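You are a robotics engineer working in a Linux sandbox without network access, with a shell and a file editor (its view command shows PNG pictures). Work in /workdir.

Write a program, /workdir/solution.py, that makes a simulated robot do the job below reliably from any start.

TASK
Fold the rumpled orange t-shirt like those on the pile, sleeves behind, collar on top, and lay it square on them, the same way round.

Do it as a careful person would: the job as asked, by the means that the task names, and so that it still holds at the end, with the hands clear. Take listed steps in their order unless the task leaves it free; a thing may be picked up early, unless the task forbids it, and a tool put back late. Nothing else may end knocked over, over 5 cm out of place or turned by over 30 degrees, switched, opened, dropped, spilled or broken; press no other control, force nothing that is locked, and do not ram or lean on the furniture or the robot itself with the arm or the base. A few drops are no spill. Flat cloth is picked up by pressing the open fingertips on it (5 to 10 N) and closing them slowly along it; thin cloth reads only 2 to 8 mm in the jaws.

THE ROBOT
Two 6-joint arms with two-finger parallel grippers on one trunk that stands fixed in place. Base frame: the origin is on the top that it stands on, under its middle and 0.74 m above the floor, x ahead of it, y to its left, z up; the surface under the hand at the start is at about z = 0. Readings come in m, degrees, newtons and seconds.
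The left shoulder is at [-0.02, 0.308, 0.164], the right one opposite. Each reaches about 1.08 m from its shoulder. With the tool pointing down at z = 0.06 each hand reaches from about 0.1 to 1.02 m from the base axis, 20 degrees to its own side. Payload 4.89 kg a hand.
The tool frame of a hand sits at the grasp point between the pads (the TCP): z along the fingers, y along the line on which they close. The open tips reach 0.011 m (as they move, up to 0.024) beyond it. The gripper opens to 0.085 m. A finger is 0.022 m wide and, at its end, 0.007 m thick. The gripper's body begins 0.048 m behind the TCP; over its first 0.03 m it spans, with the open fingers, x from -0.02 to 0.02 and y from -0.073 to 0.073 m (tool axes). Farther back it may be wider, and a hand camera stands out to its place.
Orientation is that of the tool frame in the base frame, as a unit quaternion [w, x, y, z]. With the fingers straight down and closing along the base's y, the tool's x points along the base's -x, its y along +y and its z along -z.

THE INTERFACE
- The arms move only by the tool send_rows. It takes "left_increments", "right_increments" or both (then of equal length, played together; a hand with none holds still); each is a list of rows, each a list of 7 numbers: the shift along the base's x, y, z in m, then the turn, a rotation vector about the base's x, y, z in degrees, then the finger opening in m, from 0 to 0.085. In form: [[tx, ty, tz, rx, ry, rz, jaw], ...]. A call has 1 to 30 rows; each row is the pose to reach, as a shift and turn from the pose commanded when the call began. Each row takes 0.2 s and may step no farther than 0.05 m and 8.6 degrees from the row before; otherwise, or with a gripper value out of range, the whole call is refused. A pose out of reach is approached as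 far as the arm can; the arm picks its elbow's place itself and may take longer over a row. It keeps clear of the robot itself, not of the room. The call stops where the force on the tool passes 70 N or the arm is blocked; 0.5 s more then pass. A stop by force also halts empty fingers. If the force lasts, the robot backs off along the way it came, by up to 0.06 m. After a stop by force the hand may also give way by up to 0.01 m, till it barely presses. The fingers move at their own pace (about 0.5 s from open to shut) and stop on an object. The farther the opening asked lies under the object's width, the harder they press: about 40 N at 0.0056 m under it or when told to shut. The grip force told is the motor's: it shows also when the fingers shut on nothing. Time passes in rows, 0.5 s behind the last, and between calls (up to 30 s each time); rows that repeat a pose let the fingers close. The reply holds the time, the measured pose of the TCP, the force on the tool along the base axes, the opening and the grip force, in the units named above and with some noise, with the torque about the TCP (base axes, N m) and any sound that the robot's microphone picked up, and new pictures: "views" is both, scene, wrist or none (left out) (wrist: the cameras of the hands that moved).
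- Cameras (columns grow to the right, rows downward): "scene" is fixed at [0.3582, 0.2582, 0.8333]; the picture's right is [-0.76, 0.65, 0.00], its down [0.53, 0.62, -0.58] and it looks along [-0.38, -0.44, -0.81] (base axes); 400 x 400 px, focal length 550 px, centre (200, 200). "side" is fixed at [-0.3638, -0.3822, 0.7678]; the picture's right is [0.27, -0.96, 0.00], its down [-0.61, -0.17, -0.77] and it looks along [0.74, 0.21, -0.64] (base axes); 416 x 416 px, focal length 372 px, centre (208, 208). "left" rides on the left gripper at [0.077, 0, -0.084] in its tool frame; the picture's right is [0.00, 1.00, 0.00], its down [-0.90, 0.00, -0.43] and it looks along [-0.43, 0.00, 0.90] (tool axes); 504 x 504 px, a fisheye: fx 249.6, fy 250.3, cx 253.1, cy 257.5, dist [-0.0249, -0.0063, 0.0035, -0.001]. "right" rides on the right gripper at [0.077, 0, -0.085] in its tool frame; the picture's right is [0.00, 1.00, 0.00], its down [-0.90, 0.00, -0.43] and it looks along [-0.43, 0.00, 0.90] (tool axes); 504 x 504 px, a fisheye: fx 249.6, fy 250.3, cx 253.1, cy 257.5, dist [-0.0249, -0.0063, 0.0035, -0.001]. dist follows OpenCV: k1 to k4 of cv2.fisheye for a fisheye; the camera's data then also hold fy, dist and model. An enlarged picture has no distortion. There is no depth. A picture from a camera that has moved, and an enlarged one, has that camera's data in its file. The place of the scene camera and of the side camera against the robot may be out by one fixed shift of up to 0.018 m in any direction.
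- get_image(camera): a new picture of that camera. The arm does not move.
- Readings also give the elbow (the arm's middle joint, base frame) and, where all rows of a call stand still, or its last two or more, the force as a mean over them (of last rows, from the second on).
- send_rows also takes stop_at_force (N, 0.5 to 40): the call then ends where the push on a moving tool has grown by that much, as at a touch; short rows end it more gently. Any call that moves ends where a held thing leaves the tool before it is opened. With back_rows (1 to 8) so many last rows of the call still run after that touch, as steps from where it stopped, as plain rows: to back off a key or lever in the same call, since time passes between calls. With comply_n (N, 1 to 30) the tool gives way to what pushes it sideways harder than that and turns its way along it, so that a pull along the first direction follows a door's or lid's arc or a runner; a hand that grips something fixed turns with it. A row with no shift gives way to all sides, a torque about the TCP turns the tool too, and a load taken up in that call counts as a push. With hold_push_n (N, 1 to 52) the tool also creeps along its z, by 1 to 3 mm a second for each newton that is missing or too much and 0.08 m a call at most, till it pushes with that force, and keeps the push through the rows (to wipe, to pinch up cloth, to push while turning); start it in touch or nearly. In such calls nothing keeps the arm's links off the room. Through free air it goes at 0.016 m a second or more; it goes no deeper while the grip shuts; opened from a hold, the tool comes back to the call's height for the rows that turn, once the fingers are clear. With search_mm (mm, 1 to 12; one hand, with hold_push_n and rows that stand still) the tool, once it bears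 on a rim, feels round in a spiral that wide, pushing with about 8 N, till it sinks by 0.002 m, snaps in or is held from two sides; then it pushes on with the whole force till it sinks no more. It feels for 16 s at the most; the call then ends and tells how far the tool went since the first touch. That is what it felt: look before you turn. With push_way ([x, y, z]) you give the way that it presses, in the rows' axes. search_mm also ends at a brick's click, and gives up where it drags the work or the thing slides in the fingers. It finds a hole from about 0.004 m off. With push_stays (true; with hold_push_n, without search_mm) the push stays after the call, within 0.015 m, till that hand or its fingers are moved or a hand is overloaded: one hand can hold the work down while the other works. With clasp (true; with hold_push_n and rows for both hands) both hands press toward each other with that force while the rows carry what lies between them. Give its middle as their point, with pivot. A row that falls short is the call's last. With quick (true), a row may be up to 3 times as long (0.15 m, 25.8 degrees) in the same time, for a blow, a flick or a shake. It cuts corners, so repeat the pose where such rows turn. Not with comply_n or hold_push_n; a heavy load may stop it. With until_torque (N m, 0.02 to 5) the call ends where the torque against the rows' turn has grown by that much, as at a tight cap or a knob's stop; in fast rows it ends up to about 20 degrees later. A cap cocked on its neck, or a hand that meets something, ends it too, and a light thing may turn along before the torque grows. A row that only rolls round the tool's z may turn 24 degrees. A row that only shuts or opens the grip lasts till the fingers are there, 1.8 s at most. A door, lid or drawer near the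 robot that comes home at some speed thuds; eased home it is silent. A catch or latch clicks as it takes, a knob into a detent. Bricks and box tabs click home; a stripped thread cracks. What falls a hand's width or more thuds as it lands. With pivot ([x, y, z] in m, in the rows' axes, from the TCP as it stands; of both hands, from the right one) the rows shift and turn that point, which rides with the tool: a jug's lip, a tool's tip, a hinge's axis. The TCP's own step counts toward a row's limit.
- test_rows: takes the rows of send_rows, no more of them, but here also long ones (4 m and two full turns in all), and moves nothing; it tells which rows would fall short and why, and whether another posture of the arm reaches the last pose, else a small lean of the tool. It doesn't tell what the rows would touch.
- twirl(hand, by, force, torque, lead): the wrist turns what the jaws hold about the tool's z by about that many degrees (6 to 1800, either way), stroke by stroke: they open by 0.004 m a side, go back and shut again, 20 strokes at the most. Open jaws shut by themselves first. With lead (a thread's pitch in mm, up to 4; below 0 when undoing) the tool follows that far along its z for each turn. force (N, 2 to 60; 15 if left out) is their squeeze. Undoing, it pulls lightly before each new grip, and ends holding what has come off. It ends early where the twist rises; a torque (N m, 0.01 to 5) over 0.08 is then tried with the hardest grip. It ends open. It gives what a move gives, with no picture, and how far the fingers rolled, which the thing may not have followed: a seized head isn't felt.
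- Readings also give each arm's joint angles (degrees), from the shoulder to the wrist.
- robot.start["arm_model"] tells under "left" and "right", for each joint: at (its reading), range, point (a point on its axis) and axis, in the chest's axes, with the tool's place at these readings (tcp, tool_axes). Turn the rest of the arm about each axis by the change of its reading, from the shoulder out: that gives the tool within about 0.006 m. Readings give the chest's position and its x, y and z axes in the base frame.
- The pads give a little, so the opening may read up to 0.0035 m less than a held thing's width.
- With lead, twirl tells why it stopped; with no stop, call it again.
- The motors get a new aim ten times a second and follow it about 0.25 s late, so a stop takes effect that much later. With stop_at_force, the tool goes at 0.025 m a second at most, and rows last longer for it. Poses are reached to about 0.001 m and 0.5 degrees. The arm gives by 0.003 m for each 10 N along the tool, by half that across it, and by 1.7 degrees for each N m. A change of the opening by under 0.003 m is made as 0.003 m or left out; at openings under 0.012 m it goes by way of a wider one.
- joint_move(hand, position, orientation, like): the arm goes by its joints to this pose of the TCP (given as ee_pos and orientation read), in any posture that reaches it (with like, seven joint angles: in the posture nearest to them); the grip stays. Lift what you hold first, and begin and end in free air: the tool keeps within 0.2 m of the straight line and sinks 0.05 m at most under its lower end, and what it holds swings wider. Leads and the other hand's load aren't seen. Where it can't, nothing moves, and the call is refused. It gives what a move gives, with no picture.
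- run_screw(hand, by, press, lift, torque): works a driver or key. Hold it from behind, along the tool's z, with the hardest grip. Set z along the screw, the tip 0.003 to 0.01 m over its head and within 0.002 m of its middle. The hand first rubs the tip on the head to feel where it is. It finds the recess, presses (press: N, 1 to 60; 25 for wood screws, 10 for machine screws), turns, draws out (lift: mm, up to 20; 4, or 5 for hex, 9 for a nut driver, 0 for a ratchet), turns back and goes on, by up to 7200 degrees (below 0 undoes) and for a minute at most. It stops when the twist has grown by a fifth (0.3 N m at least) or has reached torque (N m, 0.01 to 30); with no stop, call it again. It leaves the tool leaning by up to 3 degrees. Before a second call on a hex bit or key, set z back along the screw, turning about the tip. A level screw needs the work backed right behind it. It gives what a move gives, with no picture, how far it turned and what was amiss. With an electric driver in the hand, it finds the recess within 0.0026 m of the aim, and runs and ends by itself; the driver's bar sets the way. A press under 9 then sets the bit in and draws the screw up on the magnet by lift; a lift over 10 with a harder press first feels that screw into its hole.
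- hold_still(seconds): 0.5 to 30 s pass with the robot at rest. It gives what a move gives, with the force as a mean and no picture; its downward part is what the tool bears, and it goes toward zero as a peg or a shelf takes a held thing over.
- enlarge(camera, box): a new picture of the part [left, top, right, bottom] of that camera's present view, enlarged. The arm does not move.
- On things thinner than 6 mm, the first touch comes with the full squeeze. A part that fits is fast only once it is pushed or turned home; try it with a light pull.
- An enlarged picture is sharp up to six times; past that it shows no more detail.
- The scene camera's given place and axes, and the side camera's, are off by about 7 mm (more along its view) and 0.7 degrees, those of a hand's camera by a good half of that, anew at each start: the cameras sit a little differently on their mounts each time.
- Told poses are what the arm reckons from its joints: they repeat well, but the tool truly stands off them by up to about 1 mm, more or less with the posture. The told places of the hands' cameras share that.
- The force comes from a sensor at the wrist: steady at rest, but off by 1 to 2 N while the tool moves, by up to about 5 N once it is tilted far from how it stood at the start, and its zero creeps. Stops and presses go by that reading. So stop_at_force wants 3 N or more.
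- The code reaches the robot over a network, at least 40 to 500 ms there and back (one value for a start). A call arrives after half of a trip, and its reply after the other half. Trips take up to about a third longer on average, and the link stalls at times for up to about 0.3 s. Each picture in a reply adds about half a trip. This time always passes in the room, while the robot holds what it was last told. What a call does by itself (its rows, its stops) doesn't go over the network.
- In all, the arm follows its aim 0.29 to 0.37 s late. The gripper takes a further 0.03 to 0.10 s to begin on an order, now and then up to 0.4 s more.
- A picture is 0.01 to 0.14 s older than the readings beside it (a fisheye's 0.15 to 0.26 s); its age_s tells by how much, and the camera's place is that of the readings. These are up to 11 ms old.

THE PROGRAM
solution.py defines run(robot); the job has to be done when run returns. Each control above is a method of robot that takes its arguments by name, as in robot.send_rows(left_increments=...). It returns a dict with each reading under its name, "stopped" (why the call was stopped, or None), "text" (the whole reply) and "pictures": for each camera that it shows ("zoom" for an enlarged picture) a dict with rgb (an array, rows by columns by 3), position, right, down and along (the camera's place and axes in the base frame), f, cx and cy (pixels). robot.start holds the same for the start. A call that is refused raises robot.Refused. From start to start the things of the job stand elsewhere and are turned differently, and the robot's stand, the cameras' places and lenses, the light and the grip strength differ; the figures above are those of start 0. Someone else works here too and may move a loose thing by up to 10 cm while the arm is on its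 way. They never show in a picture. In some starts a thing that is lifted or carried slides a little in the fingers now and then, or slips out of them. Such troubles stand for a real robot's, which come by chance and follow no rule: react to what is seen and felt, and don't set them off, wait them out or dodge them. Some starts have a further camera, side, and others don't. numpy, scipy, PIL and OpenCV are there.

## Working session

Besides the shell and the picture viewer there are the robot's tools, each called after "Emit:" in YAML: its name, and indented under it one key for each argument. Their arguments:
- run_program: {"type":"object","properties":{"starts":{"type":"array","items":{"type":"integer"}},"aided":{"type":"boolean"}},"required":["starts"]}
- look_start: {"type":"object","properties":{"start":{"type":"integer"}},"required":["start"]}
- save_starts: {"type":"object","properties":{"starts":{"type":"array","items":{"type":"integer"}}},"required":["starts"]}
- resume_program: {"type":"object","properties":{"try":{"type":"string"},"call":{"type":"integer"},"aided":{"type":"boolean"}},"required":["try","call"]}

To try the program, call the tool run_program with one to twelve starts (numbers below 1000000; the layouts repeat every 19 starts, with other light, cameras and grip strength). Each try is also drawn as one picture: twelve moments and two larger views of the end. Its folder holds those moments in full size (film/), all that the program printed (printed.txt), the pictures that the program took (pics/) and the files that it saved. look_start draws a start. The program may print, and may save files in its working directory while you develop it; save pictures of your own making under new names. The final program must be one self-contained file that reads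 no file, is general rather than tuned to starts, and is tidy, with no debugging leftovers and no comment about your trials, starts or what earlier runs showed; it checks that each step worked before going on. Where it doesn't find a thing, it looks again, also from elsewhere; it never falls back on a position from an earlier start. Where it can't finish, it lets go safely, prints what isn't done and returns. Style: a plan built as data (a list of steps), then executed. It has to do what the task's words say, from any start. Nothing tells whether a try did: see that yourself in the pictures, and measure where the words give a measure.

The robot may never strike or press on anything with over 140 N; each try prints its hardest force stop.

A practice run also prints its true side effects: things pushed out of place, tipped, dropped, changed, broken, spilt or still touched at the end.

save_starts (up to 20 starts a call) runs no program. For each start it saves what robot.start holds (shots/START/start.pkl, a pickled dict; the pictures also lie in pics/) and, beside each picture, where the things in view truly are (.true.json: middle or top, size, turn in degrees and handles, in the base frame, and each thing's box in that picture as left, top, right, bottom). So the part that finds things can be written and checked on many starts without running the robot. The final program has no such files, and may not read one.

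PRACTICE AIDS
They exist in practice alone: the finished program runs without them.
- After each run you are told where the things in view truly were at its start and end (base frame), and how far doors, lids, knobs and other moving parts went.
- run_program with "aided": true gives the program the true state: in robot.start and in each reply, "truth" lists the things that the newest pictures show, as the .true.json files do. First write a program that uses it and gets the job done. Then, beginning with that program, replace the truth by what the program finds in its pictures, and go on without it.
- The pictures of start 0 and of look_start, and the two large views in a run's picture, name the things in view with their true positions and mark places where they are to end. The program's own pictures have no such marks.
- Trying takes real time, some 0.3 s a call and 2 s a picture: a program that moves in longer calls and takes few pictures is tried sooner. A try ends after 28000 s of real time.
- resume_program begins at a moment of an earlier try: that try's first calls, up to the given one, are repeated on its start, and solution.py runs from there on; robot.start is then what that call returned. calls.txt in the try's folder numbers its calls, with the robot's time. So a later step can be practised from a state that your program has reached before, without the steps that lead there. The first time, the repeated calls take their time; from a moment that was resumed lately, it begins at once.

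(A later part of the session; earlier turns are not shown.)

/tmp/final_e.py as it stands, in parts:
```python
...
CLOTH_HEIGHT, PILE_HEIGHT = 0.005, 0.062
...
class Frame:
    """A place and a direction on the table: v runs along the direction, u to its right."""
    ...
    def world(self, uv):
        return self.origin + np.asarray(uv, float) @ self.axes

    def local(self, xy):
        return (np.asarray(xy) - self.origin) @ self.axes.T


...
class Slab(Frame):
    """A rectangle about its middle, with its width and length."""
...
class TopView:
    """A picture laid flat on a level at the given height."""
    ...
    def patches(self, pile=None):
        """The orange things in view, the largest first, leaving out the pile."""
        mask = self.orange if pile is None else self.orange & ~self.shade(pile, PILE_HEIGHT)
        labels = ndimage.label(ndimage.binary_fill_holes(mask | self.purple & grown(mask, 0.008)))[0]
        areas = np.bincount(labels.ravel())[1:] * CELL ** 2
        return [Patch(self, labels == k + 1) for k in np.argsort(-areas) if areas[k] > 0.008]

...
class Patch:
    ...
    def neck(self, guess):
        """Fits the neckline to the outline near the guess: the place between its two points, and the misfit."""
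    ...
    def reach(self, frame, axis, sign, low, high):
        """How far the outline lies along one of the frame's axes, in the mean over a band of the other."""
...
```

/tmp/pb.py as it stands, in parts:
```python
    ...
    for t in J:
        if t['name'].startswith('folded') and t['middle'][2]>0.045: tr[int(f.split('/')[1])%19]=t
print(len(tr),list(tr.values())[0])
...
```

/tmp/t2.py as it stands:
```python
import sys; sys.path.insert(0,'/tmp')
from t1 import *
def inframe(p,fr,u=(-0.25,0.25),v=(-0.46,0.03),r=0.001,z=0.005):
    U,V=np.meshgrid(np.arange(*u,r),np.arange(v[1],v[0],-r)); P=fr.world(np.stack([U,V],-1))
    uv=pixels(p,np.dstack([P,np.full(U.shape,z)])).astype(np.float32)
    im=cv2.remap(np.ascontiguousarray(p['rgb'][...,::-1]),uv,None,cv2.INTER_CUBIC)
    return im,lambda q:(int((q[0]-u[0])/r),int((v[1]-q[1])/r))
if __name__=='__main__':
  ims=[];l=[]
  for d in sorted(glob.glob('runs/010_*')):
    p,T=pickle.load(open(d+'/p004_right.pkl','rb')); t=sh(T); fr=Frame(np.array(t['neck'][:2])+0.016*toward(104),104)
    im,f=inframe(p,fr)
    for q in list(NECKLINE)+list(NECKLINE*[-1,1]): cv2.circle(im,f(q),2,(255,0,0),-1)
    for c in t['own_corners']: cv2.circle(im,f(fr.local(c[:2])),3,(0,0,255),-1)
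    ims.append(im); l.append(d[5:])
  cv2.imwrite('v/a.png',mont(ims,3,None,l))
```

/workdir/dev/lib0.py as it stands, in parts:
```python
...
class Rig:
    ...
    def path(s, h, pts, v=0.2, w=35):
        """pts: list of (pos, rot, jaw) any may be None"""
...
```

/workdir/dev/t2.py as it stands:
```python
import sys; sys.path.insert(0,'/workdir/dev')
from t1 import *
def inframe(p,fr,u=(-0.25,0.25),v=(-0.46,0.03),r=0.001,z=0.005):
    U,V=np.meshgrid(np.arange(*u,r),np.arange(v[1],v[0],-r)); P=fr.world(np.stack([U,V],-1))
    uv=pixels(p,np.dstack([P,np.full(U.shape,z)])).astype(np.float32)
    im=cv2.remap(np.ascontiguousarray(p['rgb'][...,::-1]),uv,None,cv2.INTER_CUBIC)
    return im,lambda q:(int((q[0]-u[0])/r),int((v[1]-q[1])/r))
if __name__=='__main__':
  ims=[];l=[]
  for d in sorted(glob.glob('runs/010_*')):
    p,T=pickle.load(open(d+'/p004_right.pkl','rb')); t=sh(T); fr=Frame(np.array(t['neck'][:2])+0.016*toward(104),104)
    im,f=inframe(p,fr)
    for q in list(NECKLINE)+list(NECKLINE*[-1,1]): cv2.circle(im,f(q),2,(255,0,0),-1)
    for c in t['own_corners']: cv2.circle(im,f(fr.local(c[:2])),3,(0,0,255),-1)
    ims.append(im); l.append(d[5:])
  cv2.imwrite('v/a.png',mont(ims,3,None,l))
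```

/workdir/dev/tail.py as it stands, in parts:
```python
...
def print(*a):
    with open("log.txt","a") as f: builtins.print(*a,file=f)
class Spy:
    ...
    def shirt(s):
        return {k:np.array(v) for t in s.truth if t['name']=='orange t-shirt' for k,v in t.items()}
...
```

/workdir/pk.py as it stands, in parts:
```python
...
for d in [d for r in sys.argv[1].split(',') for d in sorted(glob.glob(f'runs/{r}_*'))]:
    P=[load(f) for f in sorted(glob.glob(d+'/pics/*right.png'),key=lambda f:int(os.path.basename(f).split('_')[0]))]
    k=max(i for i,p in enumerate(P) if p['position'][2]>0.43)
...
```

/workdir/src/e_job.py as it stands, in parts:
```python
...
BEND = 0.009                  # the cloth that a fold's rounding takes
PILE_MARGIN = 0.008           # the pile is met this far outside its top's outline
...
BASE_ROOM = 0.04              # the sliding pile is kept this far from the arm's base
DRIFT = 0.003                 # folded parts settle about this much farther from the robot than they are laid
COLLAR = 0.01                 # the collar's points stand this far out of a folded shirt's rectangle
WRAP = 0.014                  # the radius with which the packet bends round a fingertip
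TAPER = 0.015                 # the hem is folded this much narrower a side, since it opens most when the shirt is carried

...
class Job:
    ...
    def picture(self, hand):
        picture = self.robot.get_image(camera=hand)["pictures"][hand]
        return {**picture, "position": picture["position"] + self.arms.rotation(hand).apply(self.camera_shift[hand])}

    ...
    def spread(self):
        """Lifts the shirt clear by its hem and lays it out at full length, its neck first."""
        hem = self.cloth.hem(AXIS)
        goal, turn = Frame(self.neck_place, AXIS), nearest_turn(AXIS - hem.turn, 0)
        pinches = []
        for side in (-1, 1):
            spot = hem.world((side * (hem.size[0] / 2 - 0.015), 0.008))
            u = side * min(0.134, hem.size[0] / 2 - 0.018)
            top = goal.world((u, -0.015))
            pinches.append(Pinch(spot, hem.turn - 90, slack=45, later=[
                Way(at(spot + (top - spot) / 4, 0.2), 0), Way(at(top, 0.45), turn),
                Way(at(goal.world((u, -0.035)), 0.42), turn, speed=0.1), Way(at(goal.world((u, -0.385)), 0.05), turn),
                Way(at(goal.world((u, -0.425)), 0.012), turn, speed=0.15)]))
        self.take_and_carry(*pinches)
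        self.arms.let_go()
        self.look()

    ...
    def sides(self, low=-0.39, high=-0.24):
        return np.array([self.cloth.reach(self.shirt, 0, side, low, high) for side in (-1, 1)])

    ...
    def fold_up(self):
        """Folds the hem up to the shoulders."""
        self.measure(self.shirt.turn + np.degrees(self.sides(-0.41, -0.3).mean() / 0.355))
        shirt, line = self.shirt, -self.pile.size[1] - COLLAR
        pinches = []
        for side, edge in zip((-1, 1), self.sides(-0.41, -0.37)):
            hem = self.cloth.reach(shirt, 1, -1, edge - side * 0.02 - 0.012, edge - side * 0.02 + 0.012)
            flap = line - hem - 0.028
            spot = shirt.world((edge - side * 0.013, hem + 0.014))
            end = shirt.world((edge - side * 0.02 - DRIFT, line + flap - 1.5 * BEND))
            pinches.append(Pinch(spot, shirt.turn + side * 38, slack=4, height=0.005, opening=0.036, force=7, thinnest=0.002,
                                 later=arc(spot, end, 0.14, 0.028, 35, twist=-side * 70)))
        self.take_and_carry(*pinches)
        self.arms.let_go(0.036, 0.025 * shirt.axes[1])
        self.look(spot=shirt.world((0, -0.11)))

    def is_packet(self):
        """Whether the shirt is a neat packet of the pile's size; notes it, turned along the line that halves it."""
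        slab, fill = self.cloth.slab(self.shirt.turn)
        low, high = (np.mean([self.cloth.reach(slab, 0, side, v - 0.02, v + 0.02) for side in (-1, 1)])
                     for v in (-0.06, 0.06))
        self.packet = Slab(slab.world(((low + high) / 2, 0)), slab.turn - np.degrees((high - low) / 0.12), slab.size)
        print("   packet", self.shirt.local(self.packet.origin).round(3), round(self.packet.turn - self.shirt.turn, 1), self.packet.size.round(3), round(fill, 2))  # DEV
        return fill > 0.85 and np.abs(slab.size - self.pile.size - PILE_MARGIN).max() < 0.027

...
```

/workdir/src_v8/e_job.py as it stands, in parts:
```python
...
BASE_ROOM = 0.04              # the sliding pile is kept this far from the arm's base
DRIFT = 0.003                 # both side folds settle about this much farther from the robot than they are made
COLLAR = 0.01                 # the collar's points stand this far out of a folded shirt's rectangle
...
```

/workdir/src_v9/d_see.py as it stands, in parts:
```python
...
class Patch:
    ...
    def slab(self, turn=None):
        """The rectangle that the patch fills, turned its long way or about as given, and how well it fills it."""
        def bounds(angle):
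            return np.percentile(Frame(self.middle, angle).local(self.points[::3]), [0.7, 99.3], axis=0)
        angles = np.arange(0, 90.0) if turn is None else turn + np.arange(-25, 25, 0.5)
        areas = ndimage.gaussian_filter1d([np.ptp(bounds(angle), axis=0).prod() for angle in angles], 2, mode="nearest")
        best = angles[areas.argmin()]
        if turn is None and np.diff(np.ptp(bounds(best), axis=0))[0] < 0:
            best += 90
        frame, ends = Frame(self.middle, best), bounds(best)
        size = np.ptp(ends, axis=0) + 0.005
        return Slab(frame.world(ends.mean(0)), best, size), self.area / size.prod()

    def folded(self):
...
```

```bash
cd /workdir; sed -i "s/t\['middle'\]/t['centre']/g" /tmp/pb.py; python3 /tmp/pb.py
```

```text
12 {'name': 'folded orange t-shirt', 'centre': [0.17, -0.738, 0.052], 'size': [0.189, 0.229, 0.021], 'yaw': -104.0, 'tilt': 0, 'foot_top_z': [0.042, 0.062], 'box': [-13, 159, -3, 189]}
22 u v turn printturn min max
[   0.121   -4.589    0.455    0.561  -88.922 -108.948   87.882  103.927]
[2.483 3.243 0.656 0.413 2.453 3.942 2.69  2.634]
{'name': 'orange t-shirt', 'centre': [0.33, -0.26, 0.005], 'corners': [[0.252, -0.512, 0.002], [0.539, -0.433, 0.002], [0.487, -0.118, 0.009], [0.122, -0.169, 0.01]], 'top_z': 0.031, 'own_corners': [[0.539, -0.433, 0.002], [0.257, -0.509, 0.009], [0.149, -0.239, 0.001], [0.49, -0.144, 0.001]], 'lies_open': 0.9, 'neck': [0.271, -0.072, 0.002]}
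```

View /workdir/v/b.png

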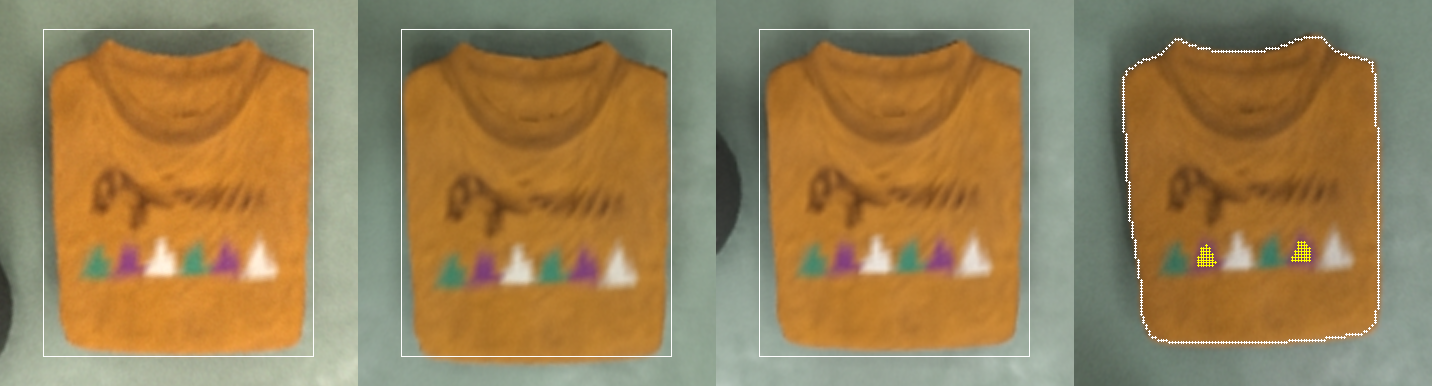

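```bash
cd /workdir; cat > /tmp/fu.py <<'E'
import sys; sys.path.insert(0,'/workdir/dev')
from t2 import *
def load(f):
    p=json.load(open(f[:-3]+'json')); p={k:np.array(v) if isinstance(v,list) else v for k,v in p.items()}; p['rgb']=cv2.imread(f)[...,::-1]; return p
R=[];N=[]
for d in sorted(glob.glob('runs/04[234]_*')+glob.glob('runs/03[69]_*')):
    F=sorted(glob.glob(d+'/pics/*right.png'),key=lambda f:int(os.path.basename(f).split('_')[0]))
    P=[load(f) for f in F]
    near=lambda p,z:min(TopView(p,z).patches(),key=lambda q:np.linalg.norm(q.middle-np.array([0.32,-0.17])))
    k=max(i for i,p in enumerate(P) if p['position'][2]>0.43)
    hi=[i for i in range(k) if P[i]['position'][2]>0.43]
    try:
        s=near(P[hi[-2]],CLOTH_HEIGHT); c=near(P[k],CLOTH_HEIGHT)
        fr=Frame(s.neck(Frame(s.middle,103))[0],103)
        cen=lambda fr,a,b:np.mean([s.reach(fr,0,x,a,b) for x in (-1,1)])
        fr=Frame(fr.origin,103+np.degrees(cen(fr,-0.41,-0.3)/0.355))
        E=[s.reach(fr,0,x,-0.41,-0.37) for x in (-1,1)]
        H=[s.reach(fr,1,-1,e-x*0.02-0.012,e-x*0.02+0.012) for x,e in zip((-1,1),E)]
        slab=c.slab(103)[0]
        low,high=(np.mean([c.reach(slab,0,x,v-0.02,v+0.02) for x in (-1,1)]) for v in (-0.06,0.06))
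        pk=Slab(slab.world(((low+high)/2,0)),slab.turn-np.degrees((high-low)/0.12),slab.size); L=pk.size[1]
        us=[c.reach(pk,0,x,0.015-L/2,0.045-L/2)-x*0.018 for x in (-1,1)]
        vs=[c.reach(pk,1,-1,u-x*0.006-0.01,u-x*0.006+0.01) for x,u in zip((-1,1),us)]
        R.append([1000*(vs[1]-vs[0]),1000*cen(fr,-0.09,-0.05),1000*cen(fr,-0.24,-0.2),1000*np.mean(E),1000*(H[1]-H[0]),1000*(E[1]-E[0]),pk.turn-fr.turn,d[5:8]=='044',1000*fr.local(c.neck(Frame(c.middle,103))[0])[0]]); N.append(d[5:])
    except Exception as e: print(d,repr(e))
A=np.array(R,float); names='dv ctop cmid chem hemslant hemwidth pk-turn is044 neckmoved'.split()
print(names,len(A)); print(A.mean(0).round(1)); print(A.std(0).round(1)); print(np.corrcoef(A.T)[0].round(2))
for cols in ([1],[1,2],[1,2,3,4],[1,2,3,4,5,7]):
    X=np.c_[np.ones(len(A)),A[:,cols]]; co=np.linalg.lstsq(X,A[:,0],rcond=None)[0]; r=A[:,0]-X@co
    print([names[c] for c in cols],co.round(2),'+-',(np.sqrt(np.diag(np.linalg.inv(X.T@X)))*r.std()).round(2),'resid %.1f'%r.std())
E
python3 /tmp/fu.py
```

```text
['dv', 'ctop', 'cmid', 'chem', 'hemslant', 'hemwidth', 'pk-turn', 'is044', 'neckmoved'] 60
[ -4.    0.2  -1.5   1.4   5.  141.8   1.4   0.2  -4.1]
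[ 4.2  3.4  2.4  1.3  2.9 12.5  1.8  0.4  3.3]
[ 1.    0.15  0.05 -0.05 -0.47  0.42 -0.67 -0.01  0.42]
['ctop'] [-4.    0.19] +- [0.54 0.16] resid 4.2
['ctop', 'cmid'] [-4.4   0.31 -0.25] +- [0.77 0.23 0.34] resid 4.2
['ctop', 'cmid', 'chem', 'hemslant'] [-0.73  0.5  -0.31  0.21 -0.81] +- [1.03 0.2  0.31 0.41 0.17] resid 3.5
['ctop', 'cmid', 'chem', 'hemslant', 'hemwidth', 'is044'] [-15.76   0.51  -0.37   0.1   -0.66   0.1   -0.66] +- [5.56 0.19 0.3  0.39 0.17 0.04 1.11] resid 3.3
```

```bash
cd /workdir; python3 - <<'E'
def edit(p,*pairs):
    s=open(p).read()
    for a,b in pairs:
        assert s.count(a)==1,(a,s.count(a)); s=s.replace(a,b)
    open(p,'w').write(s)
edit('src/d_see.py',
('''        """The rectangle that the patch fills, turned its long way or about as given, and how well it fills it."""
''','''        """The rectangle that the patch fills, turned its long way or about as given, and how well it fills it.

        Since its sides may taper, it is turned along the line that halves the patch.
        """
'''),
('''        return Slab(frame.world(ends.mean(0)), best, size), self.area / size.prod()
''','''        frame, span = Frame(frame.world(ends.mean(0)), best), 0.55 * size[1]
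        low, high = (np.mean([self.reach(frame, 0, side, v - 0.02, v + 0.02) for side in (-1, 1)])
                     for v in (-span / 2, span / 2))
        return Slab(frame.world(((low + high) / 2, 0)), best - np.degrees((high - low) / span), size), self.area / size.prod()
'''))
edit('src/e_job.py',
("TAPER = 0.015 ","TAPER = 0.018 "),
("# folded parts settle about this much","# both side folds settle about this much"),
("farther from the robot than they are laid","farther from the robot than they are made"),
('''        """Whether the shirt is a neat packet of the pile's size; notes it, turned along the line that halves it."""
        slab, fill = self.cloth.slab(self.shirt.turn)
        low, high = (np.mean([self.cloth.reach(slab, 0, side, v - 0.02, v + 0.02) for side in (-1, 1)])
                     for v in (-0.06, 0.06))
        self.packet = Slab(slab.world(((low + high) / 2, 0)), slab.turn - np.degrees((high - low) / 0.12), slab.size)
''','''        """Whether the shirt is a neat packet of the pile's size; notes it."""
        self.packet, fill = self.cloth.slab(self.shirt.turn)
'''),
("np.abs(slab.size - self.pile.size - PILE_MARGIN)","np.abs(self.packet.size - self.pile.size - PILE_MARGIN)"),
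('''        """Folds the hem up to the shoulders."""
''','''        """Folds the hem up to the middle of the shoulders, about a line that slants half as much as the hem does."""
'''),
('''        pinches = []
        for side, edge in zip((-1, 1), self.sides(-0.41, -0.37)):
            hem = self.cloth.reach(shirt, 1, -1, edge - side * 0.02 - 0.012, edge - side * 0.02 + 0.012)
            flap = line - hem - 0.028
            spot = shirt.world((edge - side * 0.013, hem + 0.014))
            end = shirt.world((edge - side * 0.02 - DRIFT, line + flap - 1.5 * BEND))
''','''        us = self.sides(-0.41, -0.37) + [0.02, -0.02]
        hems = [self.cloth.reach(shirt, 1, -1, u - 0.012, u + 0.012) for u in us]
        slant, middle = np.clip((hems[1] - hems[0]) / (us[1] - us[0]), -0.1, 0.1), self.sides(-0.09, -0.05).mean()
        pinches = []
        for side, u, hem in zip((-1, 1), us, hems):
            flap = line - hem - 0.028
            spot = shirt.world((u + side * 0.007, hem + 0.014))
            end = shirt.world((u + middle - slant * flap, line + flap - 1.5 * BEND + slant * u))
'''))
E
python3 /tmp/pb.py | head -4 | cut -c1-200; python3 pk.py 044 | cut -c1-40 | head -14;  ./mk.sh e19; bash /tmp/all.sh 2>&1 | tail -25 | tr '\n' ' '; ./fin.sh; cp solution.py /tmp/final_f.py; cp -r src src_v10; awk 'length>130' solution.py | wc -l
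```

```text
12 {'name': 'folded orange t-shirt', 'centre': [0.17, -0.738, 0.052], 'size': [0.189, 0.229, 0.021], 'yaw': -104.0, 'tilt': 0, 'foot_top_z': [0.042, 0.062], 'box': [-13, 159, -3, 189]}
22 u v turn printturn min max
[   0.314   -4.589    1.021    0.561  -88.922 -108.948   87.882  103.927]
[2.442 3.243 0.339 0.413 2.453 3.942 2.69  2.634]
['turn', 'bare', 'du', 'dv', 'pkturn', '
044_start226 [-7.6, -0.0, 14.9, 20.5, 4.
044_start220 [-5.2, -0.2, 6.2, 14.2, 3.0
044_start219 [-4.9, 0.2, 10.6, 13.4, 0.2
044_start230 [-2.6, -0.6, 2.9, 10.8, 3.6
044_start225 [-2.4, -0.5, 0.7, 11.9, 5.4
044_start223 [-2.1, 0.2, 3.7, 15.0, 8.0,
044_start221 [0.4, -0.6, 2.7, 11.2, 2.7,
044_start222 [0.6, -0.7, -13.6, 12.4, 3.
044_start224 [0.7, -0.4, -8.4, 11.6, 1.4
044_start228 [1.0, -0.7, 1.2, 10.5, 4.0,
044_start229 [1.0, -0.4, 5.0, 12.1, 4.8,
044_start227 [2.8, -0.5, 4.0, 14.0, 6.8,
mean [ -1.5  -0.4   2.5  13.1   4.  -72.
== 0 t=238 == 1 t=235 == 2 t=235 == 3 t=238 == 4 t=239 == 5 t=240 == 6 t=236 == 7 t=243 == 8 t=236 == 9 t=240 == 10 t=238 == 11 t=246 == 12 t=240 == 13 t=236 == 14 t=236 == 15 t=234 == 16 t=233 == 17 t=236 == 18 t=237 1295 solution.py
0
```

Emit:
run_program:
  starts: [231,232,233,234,235,236,237,238,239,240,241,242]

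```text
start 231: the program ran to its end; ended at 301 s after 108 calls; force stops 0; side effects: none; picture: runs/045_start231/film.png
truly, at the start (base frame, m): orange t-shirt middle [0.122, -0.167, 0.026], its own corners (two of the hem, then the upper outer ends) [[0.125, -0.148, 0.001], [0.076, -0.193, 0.001], [0.045, -0.222, 0.005], [0.181, -0.087, 0.001]], the middle of its top edge [0.01, -0.191, 0.001], 24% lying open; folded orange t-shirt middle [0.17, -0.738, 0.052], turned -104.0 degrees; folded orange t-shirt middle [0.179, -0.747, 0.031], turned -103.0 degrees; folded orange t-shirt middle [0.174, -0.739, 0.01], turned -105.0 degrees; yellow plug middle [0.164, -0.028, 0.008], turned -90.0 degrees; yellow plug middle [0.164, 0.08, 0.008], turned -90.0 degrees; yellow lead middle [0.13, 0.026, 0.003]; white plug middle [0.166, 0.124, 0.008], turned -90.0 degrees
truly, at the end (base frame, m): orange t-shirt middle [0.167, -0.741, 0.078], its own corners (two of the hem, then the upper outer ends) [[0.263, -0.705, 0.064], [0.244, -0.787, 0.075], [0.169, -0.81, 0.078], [0.198, -0.696, 0.079]], the middle of its top edge [0.273, -0.77, 0.064], 27% lying open; folded orange t-shirt middle [0.172, -0.743, 0.052], turned -104.0 degrees; folded orange t-shirt middle [0.182, -0.751, 0.031], turned -103.0 degrees; folded orange t-shirt middle [0.178, -0.749, 0.01], turned -103.0 degrees; wiring chart middle [0.497, 0.33, 0.133], turned -90.0 degrees; white plug middle [0.166, 0.124, 0.008], turned -90.0 degrees; yellow plug middle [0.164, 0.08, 0.008], turned -90.0 degrees; white plug middle [0.166, 0.232, 0.008], turned -90.0 degrees; white lead middle [0.13, 0.179, 0.003]; yellow plug middle [0.164, -0.028, 0.008], turned -90.0 degrees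; yellow lead middle [0.13, 0.026, 0.003]

start 232: the program ran to its end; ended at 263 s after 105 calls; force stops 0; side effects: none; picture: runs/045_start232/film.png
truly, at the start (base frame, m): orange t-shirt middle [0.215, -0.12, 0.026], its own corners (two of the hem, then the upper outer ends) [[0.223, -0.103, 0.001], [0.164, -0.135, 0.001], [0.127, -0.155, 0.005], [0.292, -0.057, 0.001]], the middle of its top edge [0.1, -0.116, 0.001], 24% lying open; yellow plug middle [0.164, 0.022, 0.008], turned -90.0 degrees; folded orange t-shirt middle [0.109, -0.682, 0.052], turned -88.0 degrees; folded orange t-shirt middle [0.122, -0.682, 0.031], turned -87.0 degrees; folded orange t-shirt middle [0.115, -0.679, 0.01], turned -90.0 degrees; yellow plug middle [0.164, 0.13, 0.008], turned -90.0 degrees; yellow lead middle [0.13, 0.076, 0.003]; white plug middle [0.166, 0.174, 0.008], turned -90.0 degrees
truly, at the end (base frame, m): orange t-shirt middle [0.1, -0.689, 0.078], its own corners (two of the hem, then the upper outer ends) [[0.17, -0.654, 0.067], [0.182, -0.75, 0.07], [0.124, -0.746, 0.078], [0.119, -0.635, 0.081]], the middle of its top edge [0.218, -0.683, 0.064], 29% lying open; folded orange t-shirt middle [0.111, -0.69, 0.052], turned -89.0 degrees; folded orange t-shirt middle [0.124, -0.689, 0.031], turned -87.0 degrees; folded orange t-shirt middle [0.121, -0.688, 0.01], turned -88.0 degrees; yellow plug middle [0.164, 0.13, 0.008], turned -90.0 degrees; white plug middle [0.166, 0.174, 0.008], turned -90.0 degrees; yellow plug middle [0.164, 0.022, 0.008], turned -90.0 degrees; yellow lead middle [0.13, 0.076, 0.003]; wiring chart middle [0.497, 0.38, 0.133], turned -90.0 degrees; white plug middle [0.166, 0.282, 0.008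], turned -90.0 degrees; white lead middle [0.13, 0.229, 0.003]

start 233: the program ran to its end; ended at 273 s after 108 calls; force stops 0; side effects: none; picture: runs/045_start233/film.png
truly, at the start (base frame, m): orange t-shirt middle [0.124, -0.205, 0.026], its own corners (two of the hem, then the upper outer ends) [[0.137, -0.191, 0.001], [0.07, -0.2, 0.001], [0.029, -0.205, 0.005], [0.217, -0.173, 0.001]], the middle of its top edge [0.018, -0.16, 0.001], 24% lying open; yellow plug middle [0.164, 0.022, 0.008], turned -90.0 degrees; folded orange t-shirt middle [0.098, -0.648, 0.052], turned -105.0 degrees; folded orange t-shirt middle [0.106, -0.658, 0.031], turned -103.0 degrees; yellow plug middle [0.164, 0.13, 0.008], turned -90.0 degrees
truly, at the end (base frame, m): orange t-shirt middle [0.09, -0.651, 0.077], its own corners (two of the hem, then the upper outer ends) [[0.168, -0.635, 0.071], [0.135, -0.728, 0.085], [0.113, -0.705, 0.088], [0.138, -0.597, 0.078]], the middle of its top edge [0.201, -0.683, 0.064], 28% lying open; folded orange t-shirt middle [0.097, -0.655, 0.052], turned -104.0 degrees; yellow plug middle [0.164, 0.13, 0.008], turned -90.0 degrees; white plug middle [0.167, 0.174, 0.008], turned -90.0 degrees; folded orange t-shirt middle [0.106, -0.662, 0.031], turned -103.0 degrees; yellow plug middle [0.164, 0.022, 0.008], turned -90.0 degrees; folded orange t-shirt middle [0.102, -0.66, 0.01], turned -104.0 degrees; yellow lead middle [0.13, 0.076, 0.003]; wiring chart middle [0.497, 0.38, 0.133], turned -90.0 degrees; white plug middle [0.167, 0.282, 0.008], turned -90.0 degrees; white lead middle [0.13, 0.229, 0.003]
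Did not work out: spread it face down

start 234: the program ran to its end; ended at 241 s after 96 calls; force stops 0; side effects: none; picture: runs/045_start234/film.png
truly, at the start (base frame, m): orange t-shirt middle [0.264, -0.112, 0.026], its own corners (two of the hem, then the upper outer ends) [[0.265, -0.093, 0.001], [0.22, -0.143, 0.001], [0.193, -0.175, 0.005], [0.314, -0.027, 0.001]], the middle of its top edge [0.154, -0.147, 0.001], 24% lying open; folded orange t-shirt middle [0.121, -0.662, 0.052], turned -83.0 degrees; folded orange t-shirt middle [0.133, -0.657, 0.031], turned -82.0 degrees
truly, at the end (base frame, m): orange t-shirt middle [0.108, -0.667, 0.077], its own corners (two of the hem, then the upper outer ends) [[0.191, -0.599, 0.066], [0.184, -0.696, 0.069], [0.175, -0.721, 0.078], [0.112, -0.645, 0.075]], the middle of its top edge [0.217, -0.633, 0.064], 28% lying open; yellow plug middle [0.214, 0.072, 0.008], turned -90.0 degrees; yellow plug middle [0.214, 0.18, 0.008], turned -90.0 degrees; folded orange t-shirt middle [0.12, -0.67, 0.052], turned -82.0 degrees; white plug middle [0.217, 0.224, 0.008], turned -90.0 degrees; folded orange t-shirt middle [0.133, -0.664, 0.031], turned -82.0 degrees; yellow lead middle [0.18, 0.126, 0.003]; folded orange t-shirt middle [0.13, -0.663, 0.01], turned -82.0 degrees; white lead middle [0.18, 0.279, 0.003]; white plug middle [0.217, 0.332, 0.008], turned -90.0 degrees; wiring chart middle [0.547, 0.43, 0.133], turned -90.0 degrees

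start 235: the program ran to its end; ended at 253 s after 106 calls; force stops 0; side effects: none; picture: runs/045_start235/film.png
truly, at the start (base frame, m): orange t-shirt middle [0.217, -0.18, 0.026], its own corners (two of the hem, then the upper outer ends) [[0.227, -0.164, 0.001], [0.164, -0.186, 0.001], [0.124, -0.2, 0.005], [0.302, -0.13, 0.001]], the middle of its top edge [0.104, -0.158, 0.001], 23% lying open; yellow plug middle [0.164, 0.022, 0.008], turned -90.0 degrees; folded orange t-shirt middle [0.063, -0.622, 0.052], turned -89.0 degrees
truly, at the end (base frame, m): orange t-shirt middle [0.058, -0.642, 0.077], its own corners (two of the hem, then the upper outer ends) [[0.132, -0.583, 0.068], [0.133, -0.68, 0.074], [0.105, -0.703, 0.074], [0.113, -0.583, 0.086]], the middle of its top edge [0.177, -0.659, 0.062], 27% lying open; yellow plug middle [0.164, 0.13, 0.008], turned -90.0 degrees; white plug middle [0.166, 0.174, 0.008], turned -90.0 degrees; yellow plug middle [0.164, 0.022, 0.008], turned -90.0 degrees; yellow lead middle [0.13, 0.076, 0.003]; wiring chart middle [0.497, 0.38, 0.133], turned -90.0 degrees; folded orange t-shirt middle [0.062, -0.639, 0.052], turned -89.0 degrees; white plug middle [0.166, 0.282, 0.008], turned -90.0 degrees; folded orange t-shirt middle [0.075, -0.639, 0.031], turned -88.0 degrees; white lead middle [0.13, 0.229, 0.003]; folded orange t-shirt middle [0.073, -0.638, 0.01], turned -88.0 degrees

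start 236: the program ran to its end; ended at 268 s after 97 calls; force stops 0; side effects: none; picture: runs/045_start236/film.png
truly, at the start (base frame, m): orange t-shirt middle [0.249, -0.133, 0.026], its own corners (two of the hem, then the upper outer ends) [[0.262, -0.12, 0.001], [0.195, -0.127, 0.001], [0.154, -0.132, 0.005], [0.343, -0.103, 0.001]], the middle of its top edge [0.144, -0.086, 0.001], 24% lying open; folded orange t-shirt middle [0.169, -0.613, 0.052], turned -80.0 degrees; folded orange t-shirt middle [0.182, -0.608, 0.031], turned -79.0 degrees; folded orange t-shirt middle [0.175, -0.604, 0.01], turned -81.0 degrees; yellow plug middle [0.214, 0.072, 0.008], turned -90.0 degrees; yellow lead middle [0.18, 0.126, 0.003]; yellow plug middle [0.214, 0.18, 0.008], turned -90.0 degrees
truly, at the end (base frame, m): orange t-shirt middle [0.165, -0.617, 0.077], its own corners (two of the hem, then the upper outer ends) [[0.242, -0.542, 0.067], [0.265, -0.645, 0.066], [0.197, -0.669, 0.071], [0.194, -0.616, 0.077]], the middle of its top edge [0.277, -0.6, 0.064], 28% lying open; folded orange t-shirt middle [0.17, -0.612, 0.052], turned -79.0 degrees; folded orange t-shirt middle [0.182, -0.606, 0.031], turned -78.0 degrees; yellow plug middle [0.214, 0.072, 0.008], turned -90.0 degrees; yellow plug middle [0.214, 0.18, 0.008], turned -90.0 degrees; white plug middle [0.216, 0.224, 0.008], turned -90.0 degrees; folded orange t-shirt middle [0.178, -0.604, 0.01], turned -79.0 degrees; yellow lead middle [0.18, 0.126, 0.003]; white lead middle [0.18, 0.279, 0.003]; white plug middle [0.216, 0.332, 0.008], turned -90.0 degrees; wiring chart middle [0.547, 0.43, 0.133], turned -90.0 degrees

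start 237: the program ran to its end; ended at 288 s after 109 calls; force stops 0; side effects: none; picture: runs/045_start237/film.png
truly, at the start (base frame, m): orange t-shirt middle [0.103, -0.155, 0.026], its own corners (two of the hem, then the upper outer ends) [[0.109, -0.137, 0.001], [0.052, -0.174, 0.001], [0.017, -0.197, 0.005], [0.173, -0.086, 0.001]], the middle of its top edge [-0.012, -0.16, 0.001], 24% lying open; yellow plug middle [0.164, -0.028, 0.008], turned -90.0 degrees; yellow plug middle [0.164, 0.08, 0.008], turned -90.0 degrees; wiring chart middle [0.497, 0.33, 0.133], turned -90.0 degrees; yellow lead middle [0.13, 0.026, 0.003]; white plug middle [0.167, 0.124, 0.008], turned -90.0 degrees
truly, at the end (base frame, m): orange t-shirt middle [0.114, -0.729, 0.079], its own corners (two of the hem, then the upper outer ends) [[0.188, -0.67, 0.07], [0.188, -0.753, 0.071], [0.173, -0.769, 0.085], [0.113, -0.688, 0.071]], the middle of its top edge [0.225, -0.706, 0.064], 25% lying open; folded orange t-shirt middle [0.12, -0.727, 0.052], turned -80.0 degrees; folded orange t-shirt middle [0.132, -0.721, 0.031], turned -79.0 degrees; folded orange t-shirt middle [0.129, -0.721, 0.01], turned -79.0 degrees; wiring chart middle [0.497, 0.33, 0.133], turned -90.0 degrees; white plug middle [0.167, 0.124, 0.008], turned -90.0 degrees; yellow plug middle [0.164, 0.08, 0.008], turned -90.0 degrees; white plug middle [0.167, 0.232, 0.008], turned -90.0 degrees; white lead middle [0.13, 0.179, 0.003]; yellow plug middle [0.164, -0.028, 0.008], turned -90.0 degrees; yellow lead middle [0.13, 0.026, 0.003]

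start 238: the program ran to its end; ended at 279 s after 97 calls; force stops 0; side effects: none; picture: runs/045_start238/film.png
truly, at the start (base frame, m): orange t-shirt middle [0.171, -0.208, 0.026], its own corners (two of the hem, then the upper outer ends) [[0.182, -0.193, 0.001], [0.118, -0.211, 0.001], [0.077, -0.222, 0.005], [0.26, -0.164, 0.001]], the middle of its top edge [0.06, -0.178, 0.001], 24% lying open; yellow plug middle [0.164, 0.022, 0.008], turned -90.0 degrees; folded orange t-shirt middle [0.081, -0.676, 0.052], turned -69.0 degrees; folded orange t-shirt middle [0.092, -0.676, 0.031], turned -68.0 degrees; yellow plug middle [0.164, 0.13, 0.008], turned -90.0 degrees; yellow lead middle [0.13, 0.076, 0.003]; folded orange t-shirt middle [0.084, -0.671, 0.01], turned -71.0 degrees; white plug middle [0.166, 0.174, 0.008], turned -90.0 degrees
truly, at the end (base frame, m): orange t-shirt middle [0.076, -0.685, 0.079], its own corners (two of the hem, then the upper outer ends) [[0.149, -0.615, 0.074], [0.149, -0.709, 0.076], [0.122, -0.73, 0.078], [0.081, -0.621, 0.08]], the middle of its top edge [0.184, -0.642, 0.064], 28% lying open; folded orange t-shirt middle [0.085, -0.689, 0.052], turned -69.0 degrees; yellow plug middle [0.164, 0.13, 0.008], turned -90.0 degrees; white plug middle [0.166, 0.174, 0.008], turned -90.0 degrees; folded orange t-shirt middle [0.096, -0.689, 0.031], turned -68.0 degrees; yellow plug middle [0.164, 0.022, 0.008], turned -90.0 degrees; folded orange t-shirt middle [0.093, -0.688, 0.01], turned -69.0 degrees; wiring chart middle [0.497, 0.38, 0.133], turned -90.0 degrees; yellow lead middle [0.13, 0.076, 0.003]; white plug middle [0.166, 0.282, 0.008], turned -90.0 degrees; white lead middle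 [0.13, 0.229, 0.003]

start 239: the program ran to its end; ended at 257 s after 98 calls; force stops 0; side effects: none; picture: runs/045_start239/film.png
truly, at the start (base frame, m): orange t-shirt middle [0.182, -0.215, 0.026], its own corners (two of the hem, then the upper outer ends) [[0.188, -0.197, 0.001], [0.131, -0.233, 0.001], [0.096, -0.256, 0.005], [0.253, -0.147, 0.001]], the middle of its top edge [0.067, -0.219, 0.001], 24% lying open; yellow plug middle [0.164, 0.022, 0.008], turned -90.0 degrees
truly, at the end (base frame, m): orange t-shirt middle [0.071, -0.639, 0.075], its own corners (two of the hem, then the upper outer ends) [[0.133, -0.576, 0.068], [0.168, -0.683, 0.068], [0.131, -0.679, 0.074], [0.094, -0.608, 0.086]], the middle of its top edge [0.189, -0.604, 0.059], 31% lying open; yellow plug middle [0.164, 0.13, 0.008], turned -90.0 degrees; white plug middle [0.166, 0.174, 0.008], turned -90.0 degrees; yellow plug middle [0.164, 0.022, 0.008], turned -90.0 degrees; folded orange t-shirt middle [0.078, -0.643, 0.052], turned -70.0 degrees; folded orange t-shirt middle [0.089, -0.641, 0.031], turned -70.0 degrees; yellow lead middle [0.13, 0.076, 0.003]; wiring chart middle [0.497, 0.38, 0.133], turned -90.0 degrees; white plug middle [0.166, 0.282, 0.008], turned -90.0 degrees; folded orange t-shirt middle [0.086, -0.64, 0.01], turned -70.0 degrees; white lead middle [0.13, 0.229, 0.003]

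start 240: the program ran to its end; ended at 241 s after 98 calls; force stops 0; side effects: none; picture: runs/045_start240/film.png
truly, at the start (base frame, m): orange t-shirt middle [0.181, -0.136, 0.026], its own corners (two of the hem, then the upper outer ends) [[0.188, -0.119, 0.001], [0.13, -0.151, 0.001], [0.093, -0.172, 0.005], [0.257, -0.073, 0.001]], the middle of its top edge [0.066, -0.133, 0.001], 24% lying open; yellow plug middle [0.164, 0.022, 0.008], turned -90.0 degrees
truly, at the end (base frame, m): orange t-shirt middle [0.061, -0.676, 0.078], its own corners (two of the hem, then the upper outer ends) [[0.129, -0.638, 0.073], [0.143, -0.696, 0.069], [0.123, -0.696, 0.073], [0.095, -0.635, 0.081]], the middle of its top edge [0.175, -0.658, 0.064], 26% lying open; yellow plug middle [0.164, 0.13, 0.008], turned -90.0 degrees; white plug middle [0.167, 0.174, 0.008], turned -90.0 degrees; yellow plug middle [0.164, 0.022, 0.008], turned -90.0 degrees; folded orange t-shirt middle [0.072, -0.674, 0.052], turned -83.0 degrees; folded orange t-shirt middle [0.084, -0.667, 0.031], turned -82.0 degrees; wiring chart middle [0.497, 0.38, 0.133], turned -90.0 degrees; yellow lead middle [0.13, 0.076, 0.003]; folded orange t-shirt middle [0.081, -0.665, 0.01], turned -82.0 degrees; white plug middle [0.167, 0.282, 0.008], turned -90.0 degrees; white lead middle [0.13, 0.229, 0.003]

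start 241: the program ran to its end; ended at 869 s after 361 calls; force stops 0; side effects: none; picture: runs/045_start241/film.png
truly, at the start (base frame, m): orange t-shirt middle [0.267, -0.086, 0.026], its own corners (two of the hem, then the upper outer ends) [[0.272, -0.068, 0.001], [0.217, -0.105, 0.001], [0.182, -0.129, 0.005], [0.336, -0.015, 0.001]], the middle of its top edge [0.152, -0.094, 0.001], 24% lying open; yellow plug middle [0.214, 0.072, 0.008], turned -90.0 degrees; yellow lead middle [0.18, 0.126, 0.003]; yellow plug middle [0.214, 0.18, 0.008], turned -90.0 degrees; white plug middle [0.216, 0.224, 0.008], turned -90.0 degrees; folded orange t-shirt middle [0.159, -0.631, 0.052], turned -98.0 degrees; folded orange t-shirt middle [0.169, -0.64, 0.031], turned -97.0 degrees
truly, at the end (base frame, m): orange t-shirt middle [0.149, -0.632, 0.076], its own corners (two of the hem, then the upper outer ends) [[0.233, -0.592, 0.068], [0.231, -0.708, 0.067], [0.19, -0.68, 0.078], [0.174, -0.575, 0.076]], the middle of its top edge [0.266, -0.635, 0.064], 30% lying open; folded orange t-shirt middle [0.16, -0.639, 0.052], turned -97.0 degrees; folded orange t-shirt middle [0.169, -0.646, 0.031], turned -96.0 degrees; yellow plug middle [0.214, 0.072, 0.008], turned -90.0 degrees; yellow plug middle [0.214, 0.18, 0.008], turned -90.0 degrees; white plug middle [0.216, 0.224, 0.008], turned -90.0 degrees; folded orange t-shirt middle [0.165, -0.644, 0.01], turned -97.0 degrees; yellow lead middle [0.18, 0.126, 0.003]; white lead middle [0.18, 0.279, 0.003]; white plug middle [0.216, 0.332, 0.008], turned -90.0 degrees; wiring chart middle [0.547, 0.43, 0.133], turned -90.0 degrees
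Did not work out: shake the shirt out
Did not work out: shake the shirt out
Setback: the shirt does not come open
Did not work out: shake the shirt out
Did not work out: spread it face down
Did not work out: shake the shirt out
Did not work out: shake the shirt out
Did not work out: shake the shirt out
Did not work out: spread it face down

start 242: the program ran to its end; ended at 268 s after 94 calls; force stops 0; side effects: none; picture: runs/045_start242/film.png
truly, at the start (base frame, m): orange t-shirt middle [0.109, -0.175, 0.026], its own corners (two of the hem, then the upper outer ends) [[0.114, -0.157, 0.001], [0.059, -0.194, 0.001], [0.024, -0.218, 0.005], [0.179, -0.105, 0.001]], the middle of its top edge [-0.006, -0.181, 0.001], 24% lying open; folded orange t-shirt middle [0.143, -0.638, 0.052], turned -86.0 degrees; folded orange t-shirt middle [0.156, -0.635, 0.031], turned -85.0 degrees; folded orange t-shirt middle [0.15, -0.632, 0.01], turned -87.0 degrees; yellow plug middle [0.164, 0.022, 0.008], turned -90.0 degrees
truly, at the end (base frame, m): orange t-shirt middle [0.138, -0.644, 0.079], its own corners (two of the hem, then the upper outer ends) [[0.223, -0.609, 0.07], [0.21, -0.678, 0.076], [0.176, -0.694, 0.084], [0.164, -0.605, 0.082]], the middle of its top edge [0.252, -0.63, 0.064], 26% lying open; folded orange t-shirt middle [0.143, -0.642, 0.052], turned -85.0 degrees; folded orange t-shirt middle [0.156, -0.639, 0.031], turned -84.0 degrees; folded orange t-shirt middle [0.154, -0.637, 0.01], turned -85.0 degrees; yellow plug middle [0.164, 0.13, 0.008], turned -90.0 degrees; white plug middle [0.166, 0.174, 0.008], turned -90.0 degrees; yellow plug middle [0.164, 0.022, 0.008], turned -90.0 degrees; yellow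 lead middle [0.13, 0.076, 0.003]; wiring chart middle [0.497, 0.38, 0.133], turned -90.0 degrees; white plug middle [0.166, 0.282, 0.008], turned -90.0 degrees; white lead middle [0.13, 0.229, 0.003]
```

```bash
cd /workdir; cmp solution.py runs/045_start241/solution.py && echo same; grep -c "DEV\|Spy\|open(" solution.py; timeout 100 python3 ev.py 045; grep -il "slip\|thud\|leaves the tool\|left the tool" runs/045_*/printed.txt runs/045_*/calls.txt
```

```text
same
0
045_start231 pile 0.177 x 0.210 shirt 0.182 x 0.220 edges off (mm) [1, 0, 4, 2] farthest [ 5 11] bulge 8 print turn -3.0 | 0 setbacks
045_start232 pile 0.178 x 0.210 shirt 0.196 x 0.225 edges off (mm) [3, 15, 6, 5] farthest [18 16] bulge 10 print turn 1.0 | 0 setbacks
045_start233 pile 0.174 x 0.206 shirt 0.183 x 0.216 edges off (mm) [5, 2, 2, 3] farthest [ 7 17] bulge 12 print turn -0.1 | 1 setbacks
045_start234 pile 0.176 x 0.209 shirt 0.190 x 0.221 edges off (mm) [13, -1, 6, 1] farthest [21 14] bulge 13 print turn 3.5 | 0 setbacks
045_start235 pile 0.179 x 0.211 shirt 0.185 x 0.227 edges off (mm) [3, 2, 3, 10] farthest [12 19] bulge 10 print turn -6.6 | 0 setbacks
045_start236 pile 0.175 x 0.207 shirt 0.188 x 0.216 edges off (mm) [4, 5, 3, 3] farthest [13 12] bulge 8 print turn -0.5 | 0 setbacks
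045_start237 pile 0.178 x 0.211 shirt 0.175 x 0.222 edges off (mm) [-6, -3, 4, 3] farthest [ 4 13] bulge 9 print turn 0.0 | 0 setbacks
045_start238 pile 0.172 x 0.205 shirt 0.181 x 0.217 edges off (mm) [8, -3, 3, 6] farthest [14 14] bulge 8 print turn -1.1 | 0 setbacks
045_start239 pile 0.178 x 0.212 shirt 0.200 x 0.230 edges off (mm) [13, 8, 5, 11] farthest [15 16] bulge 6 print turn -3.8 | 0 setbacks
045_start240 pile 0.173 x 0.206 shirt 0.173 x 0.217 edges off (mm) [-4, 1, 5, 1] farthest [ 7 12] bulge 10 print turn -1.4 | 0 setbacks
045_start241 pile 0.174 x 0.207 shirt 0.195 x 0.220 edges off (mm) [9, 8, 9, 0] farthest [13 11] bulge 9 print turn 3.5 | 8 setbacks
045_start242 pile 0.177 x 0.209 shirt 0.174 x 0.223 edges off (mm) [-2, -5, 5, 6] farthest [ 1 13] bulge 7 print turn -0.4 | 0 setbacks
```

View /workdir/v/a.png

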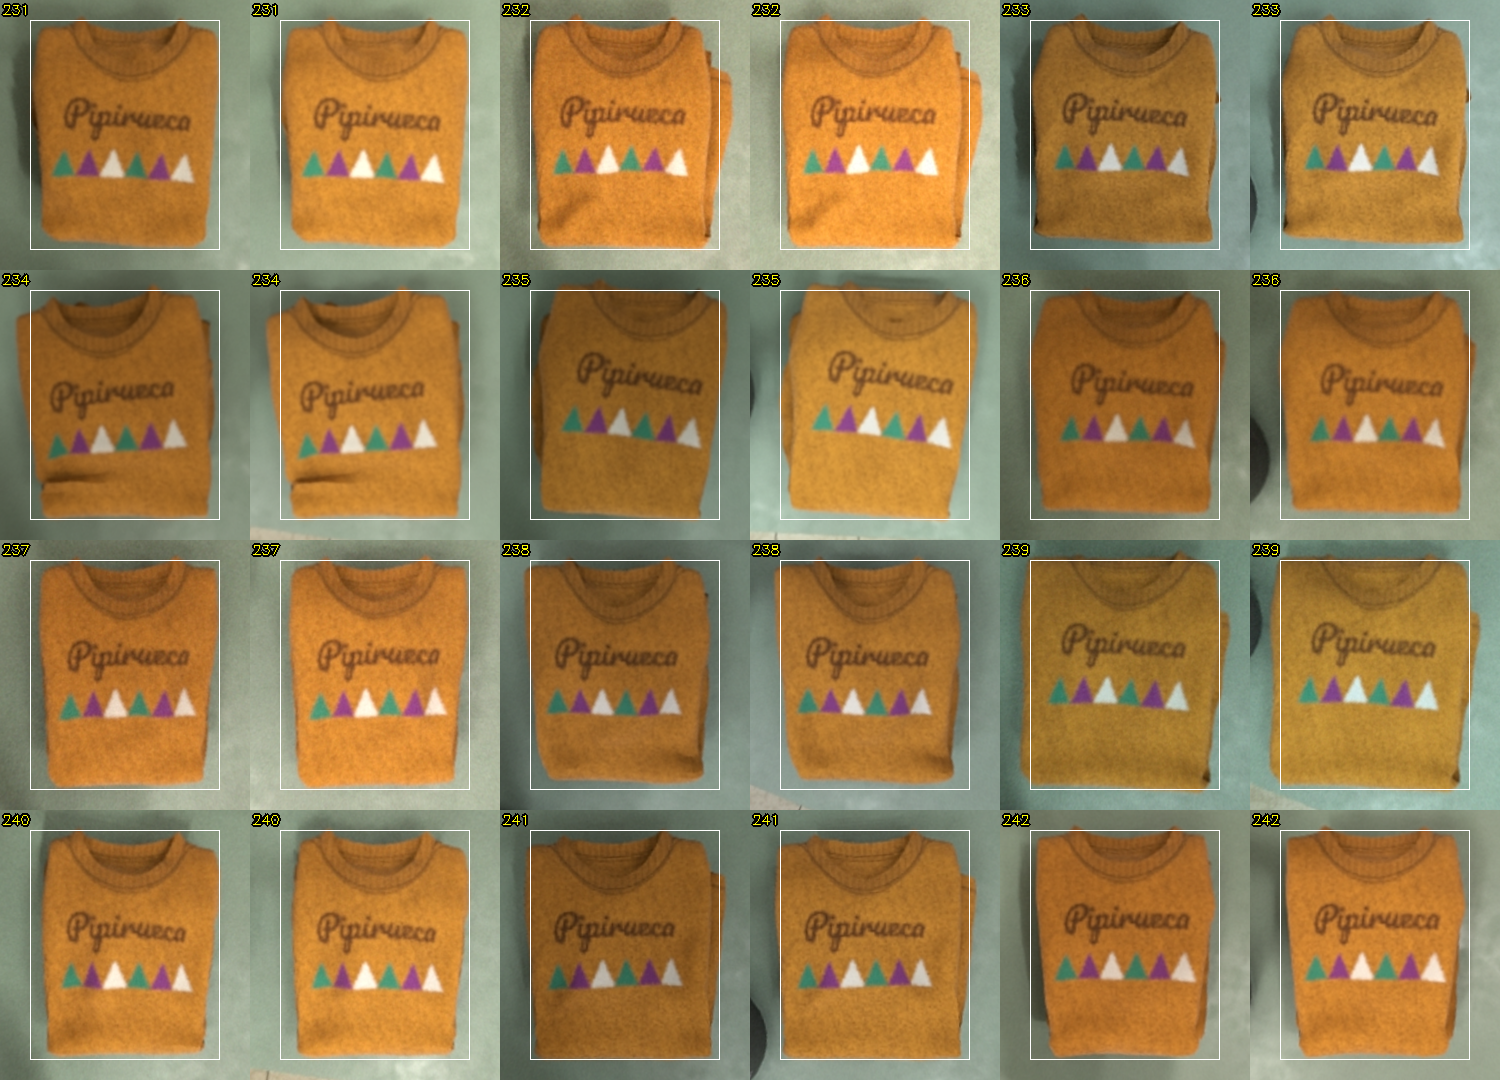

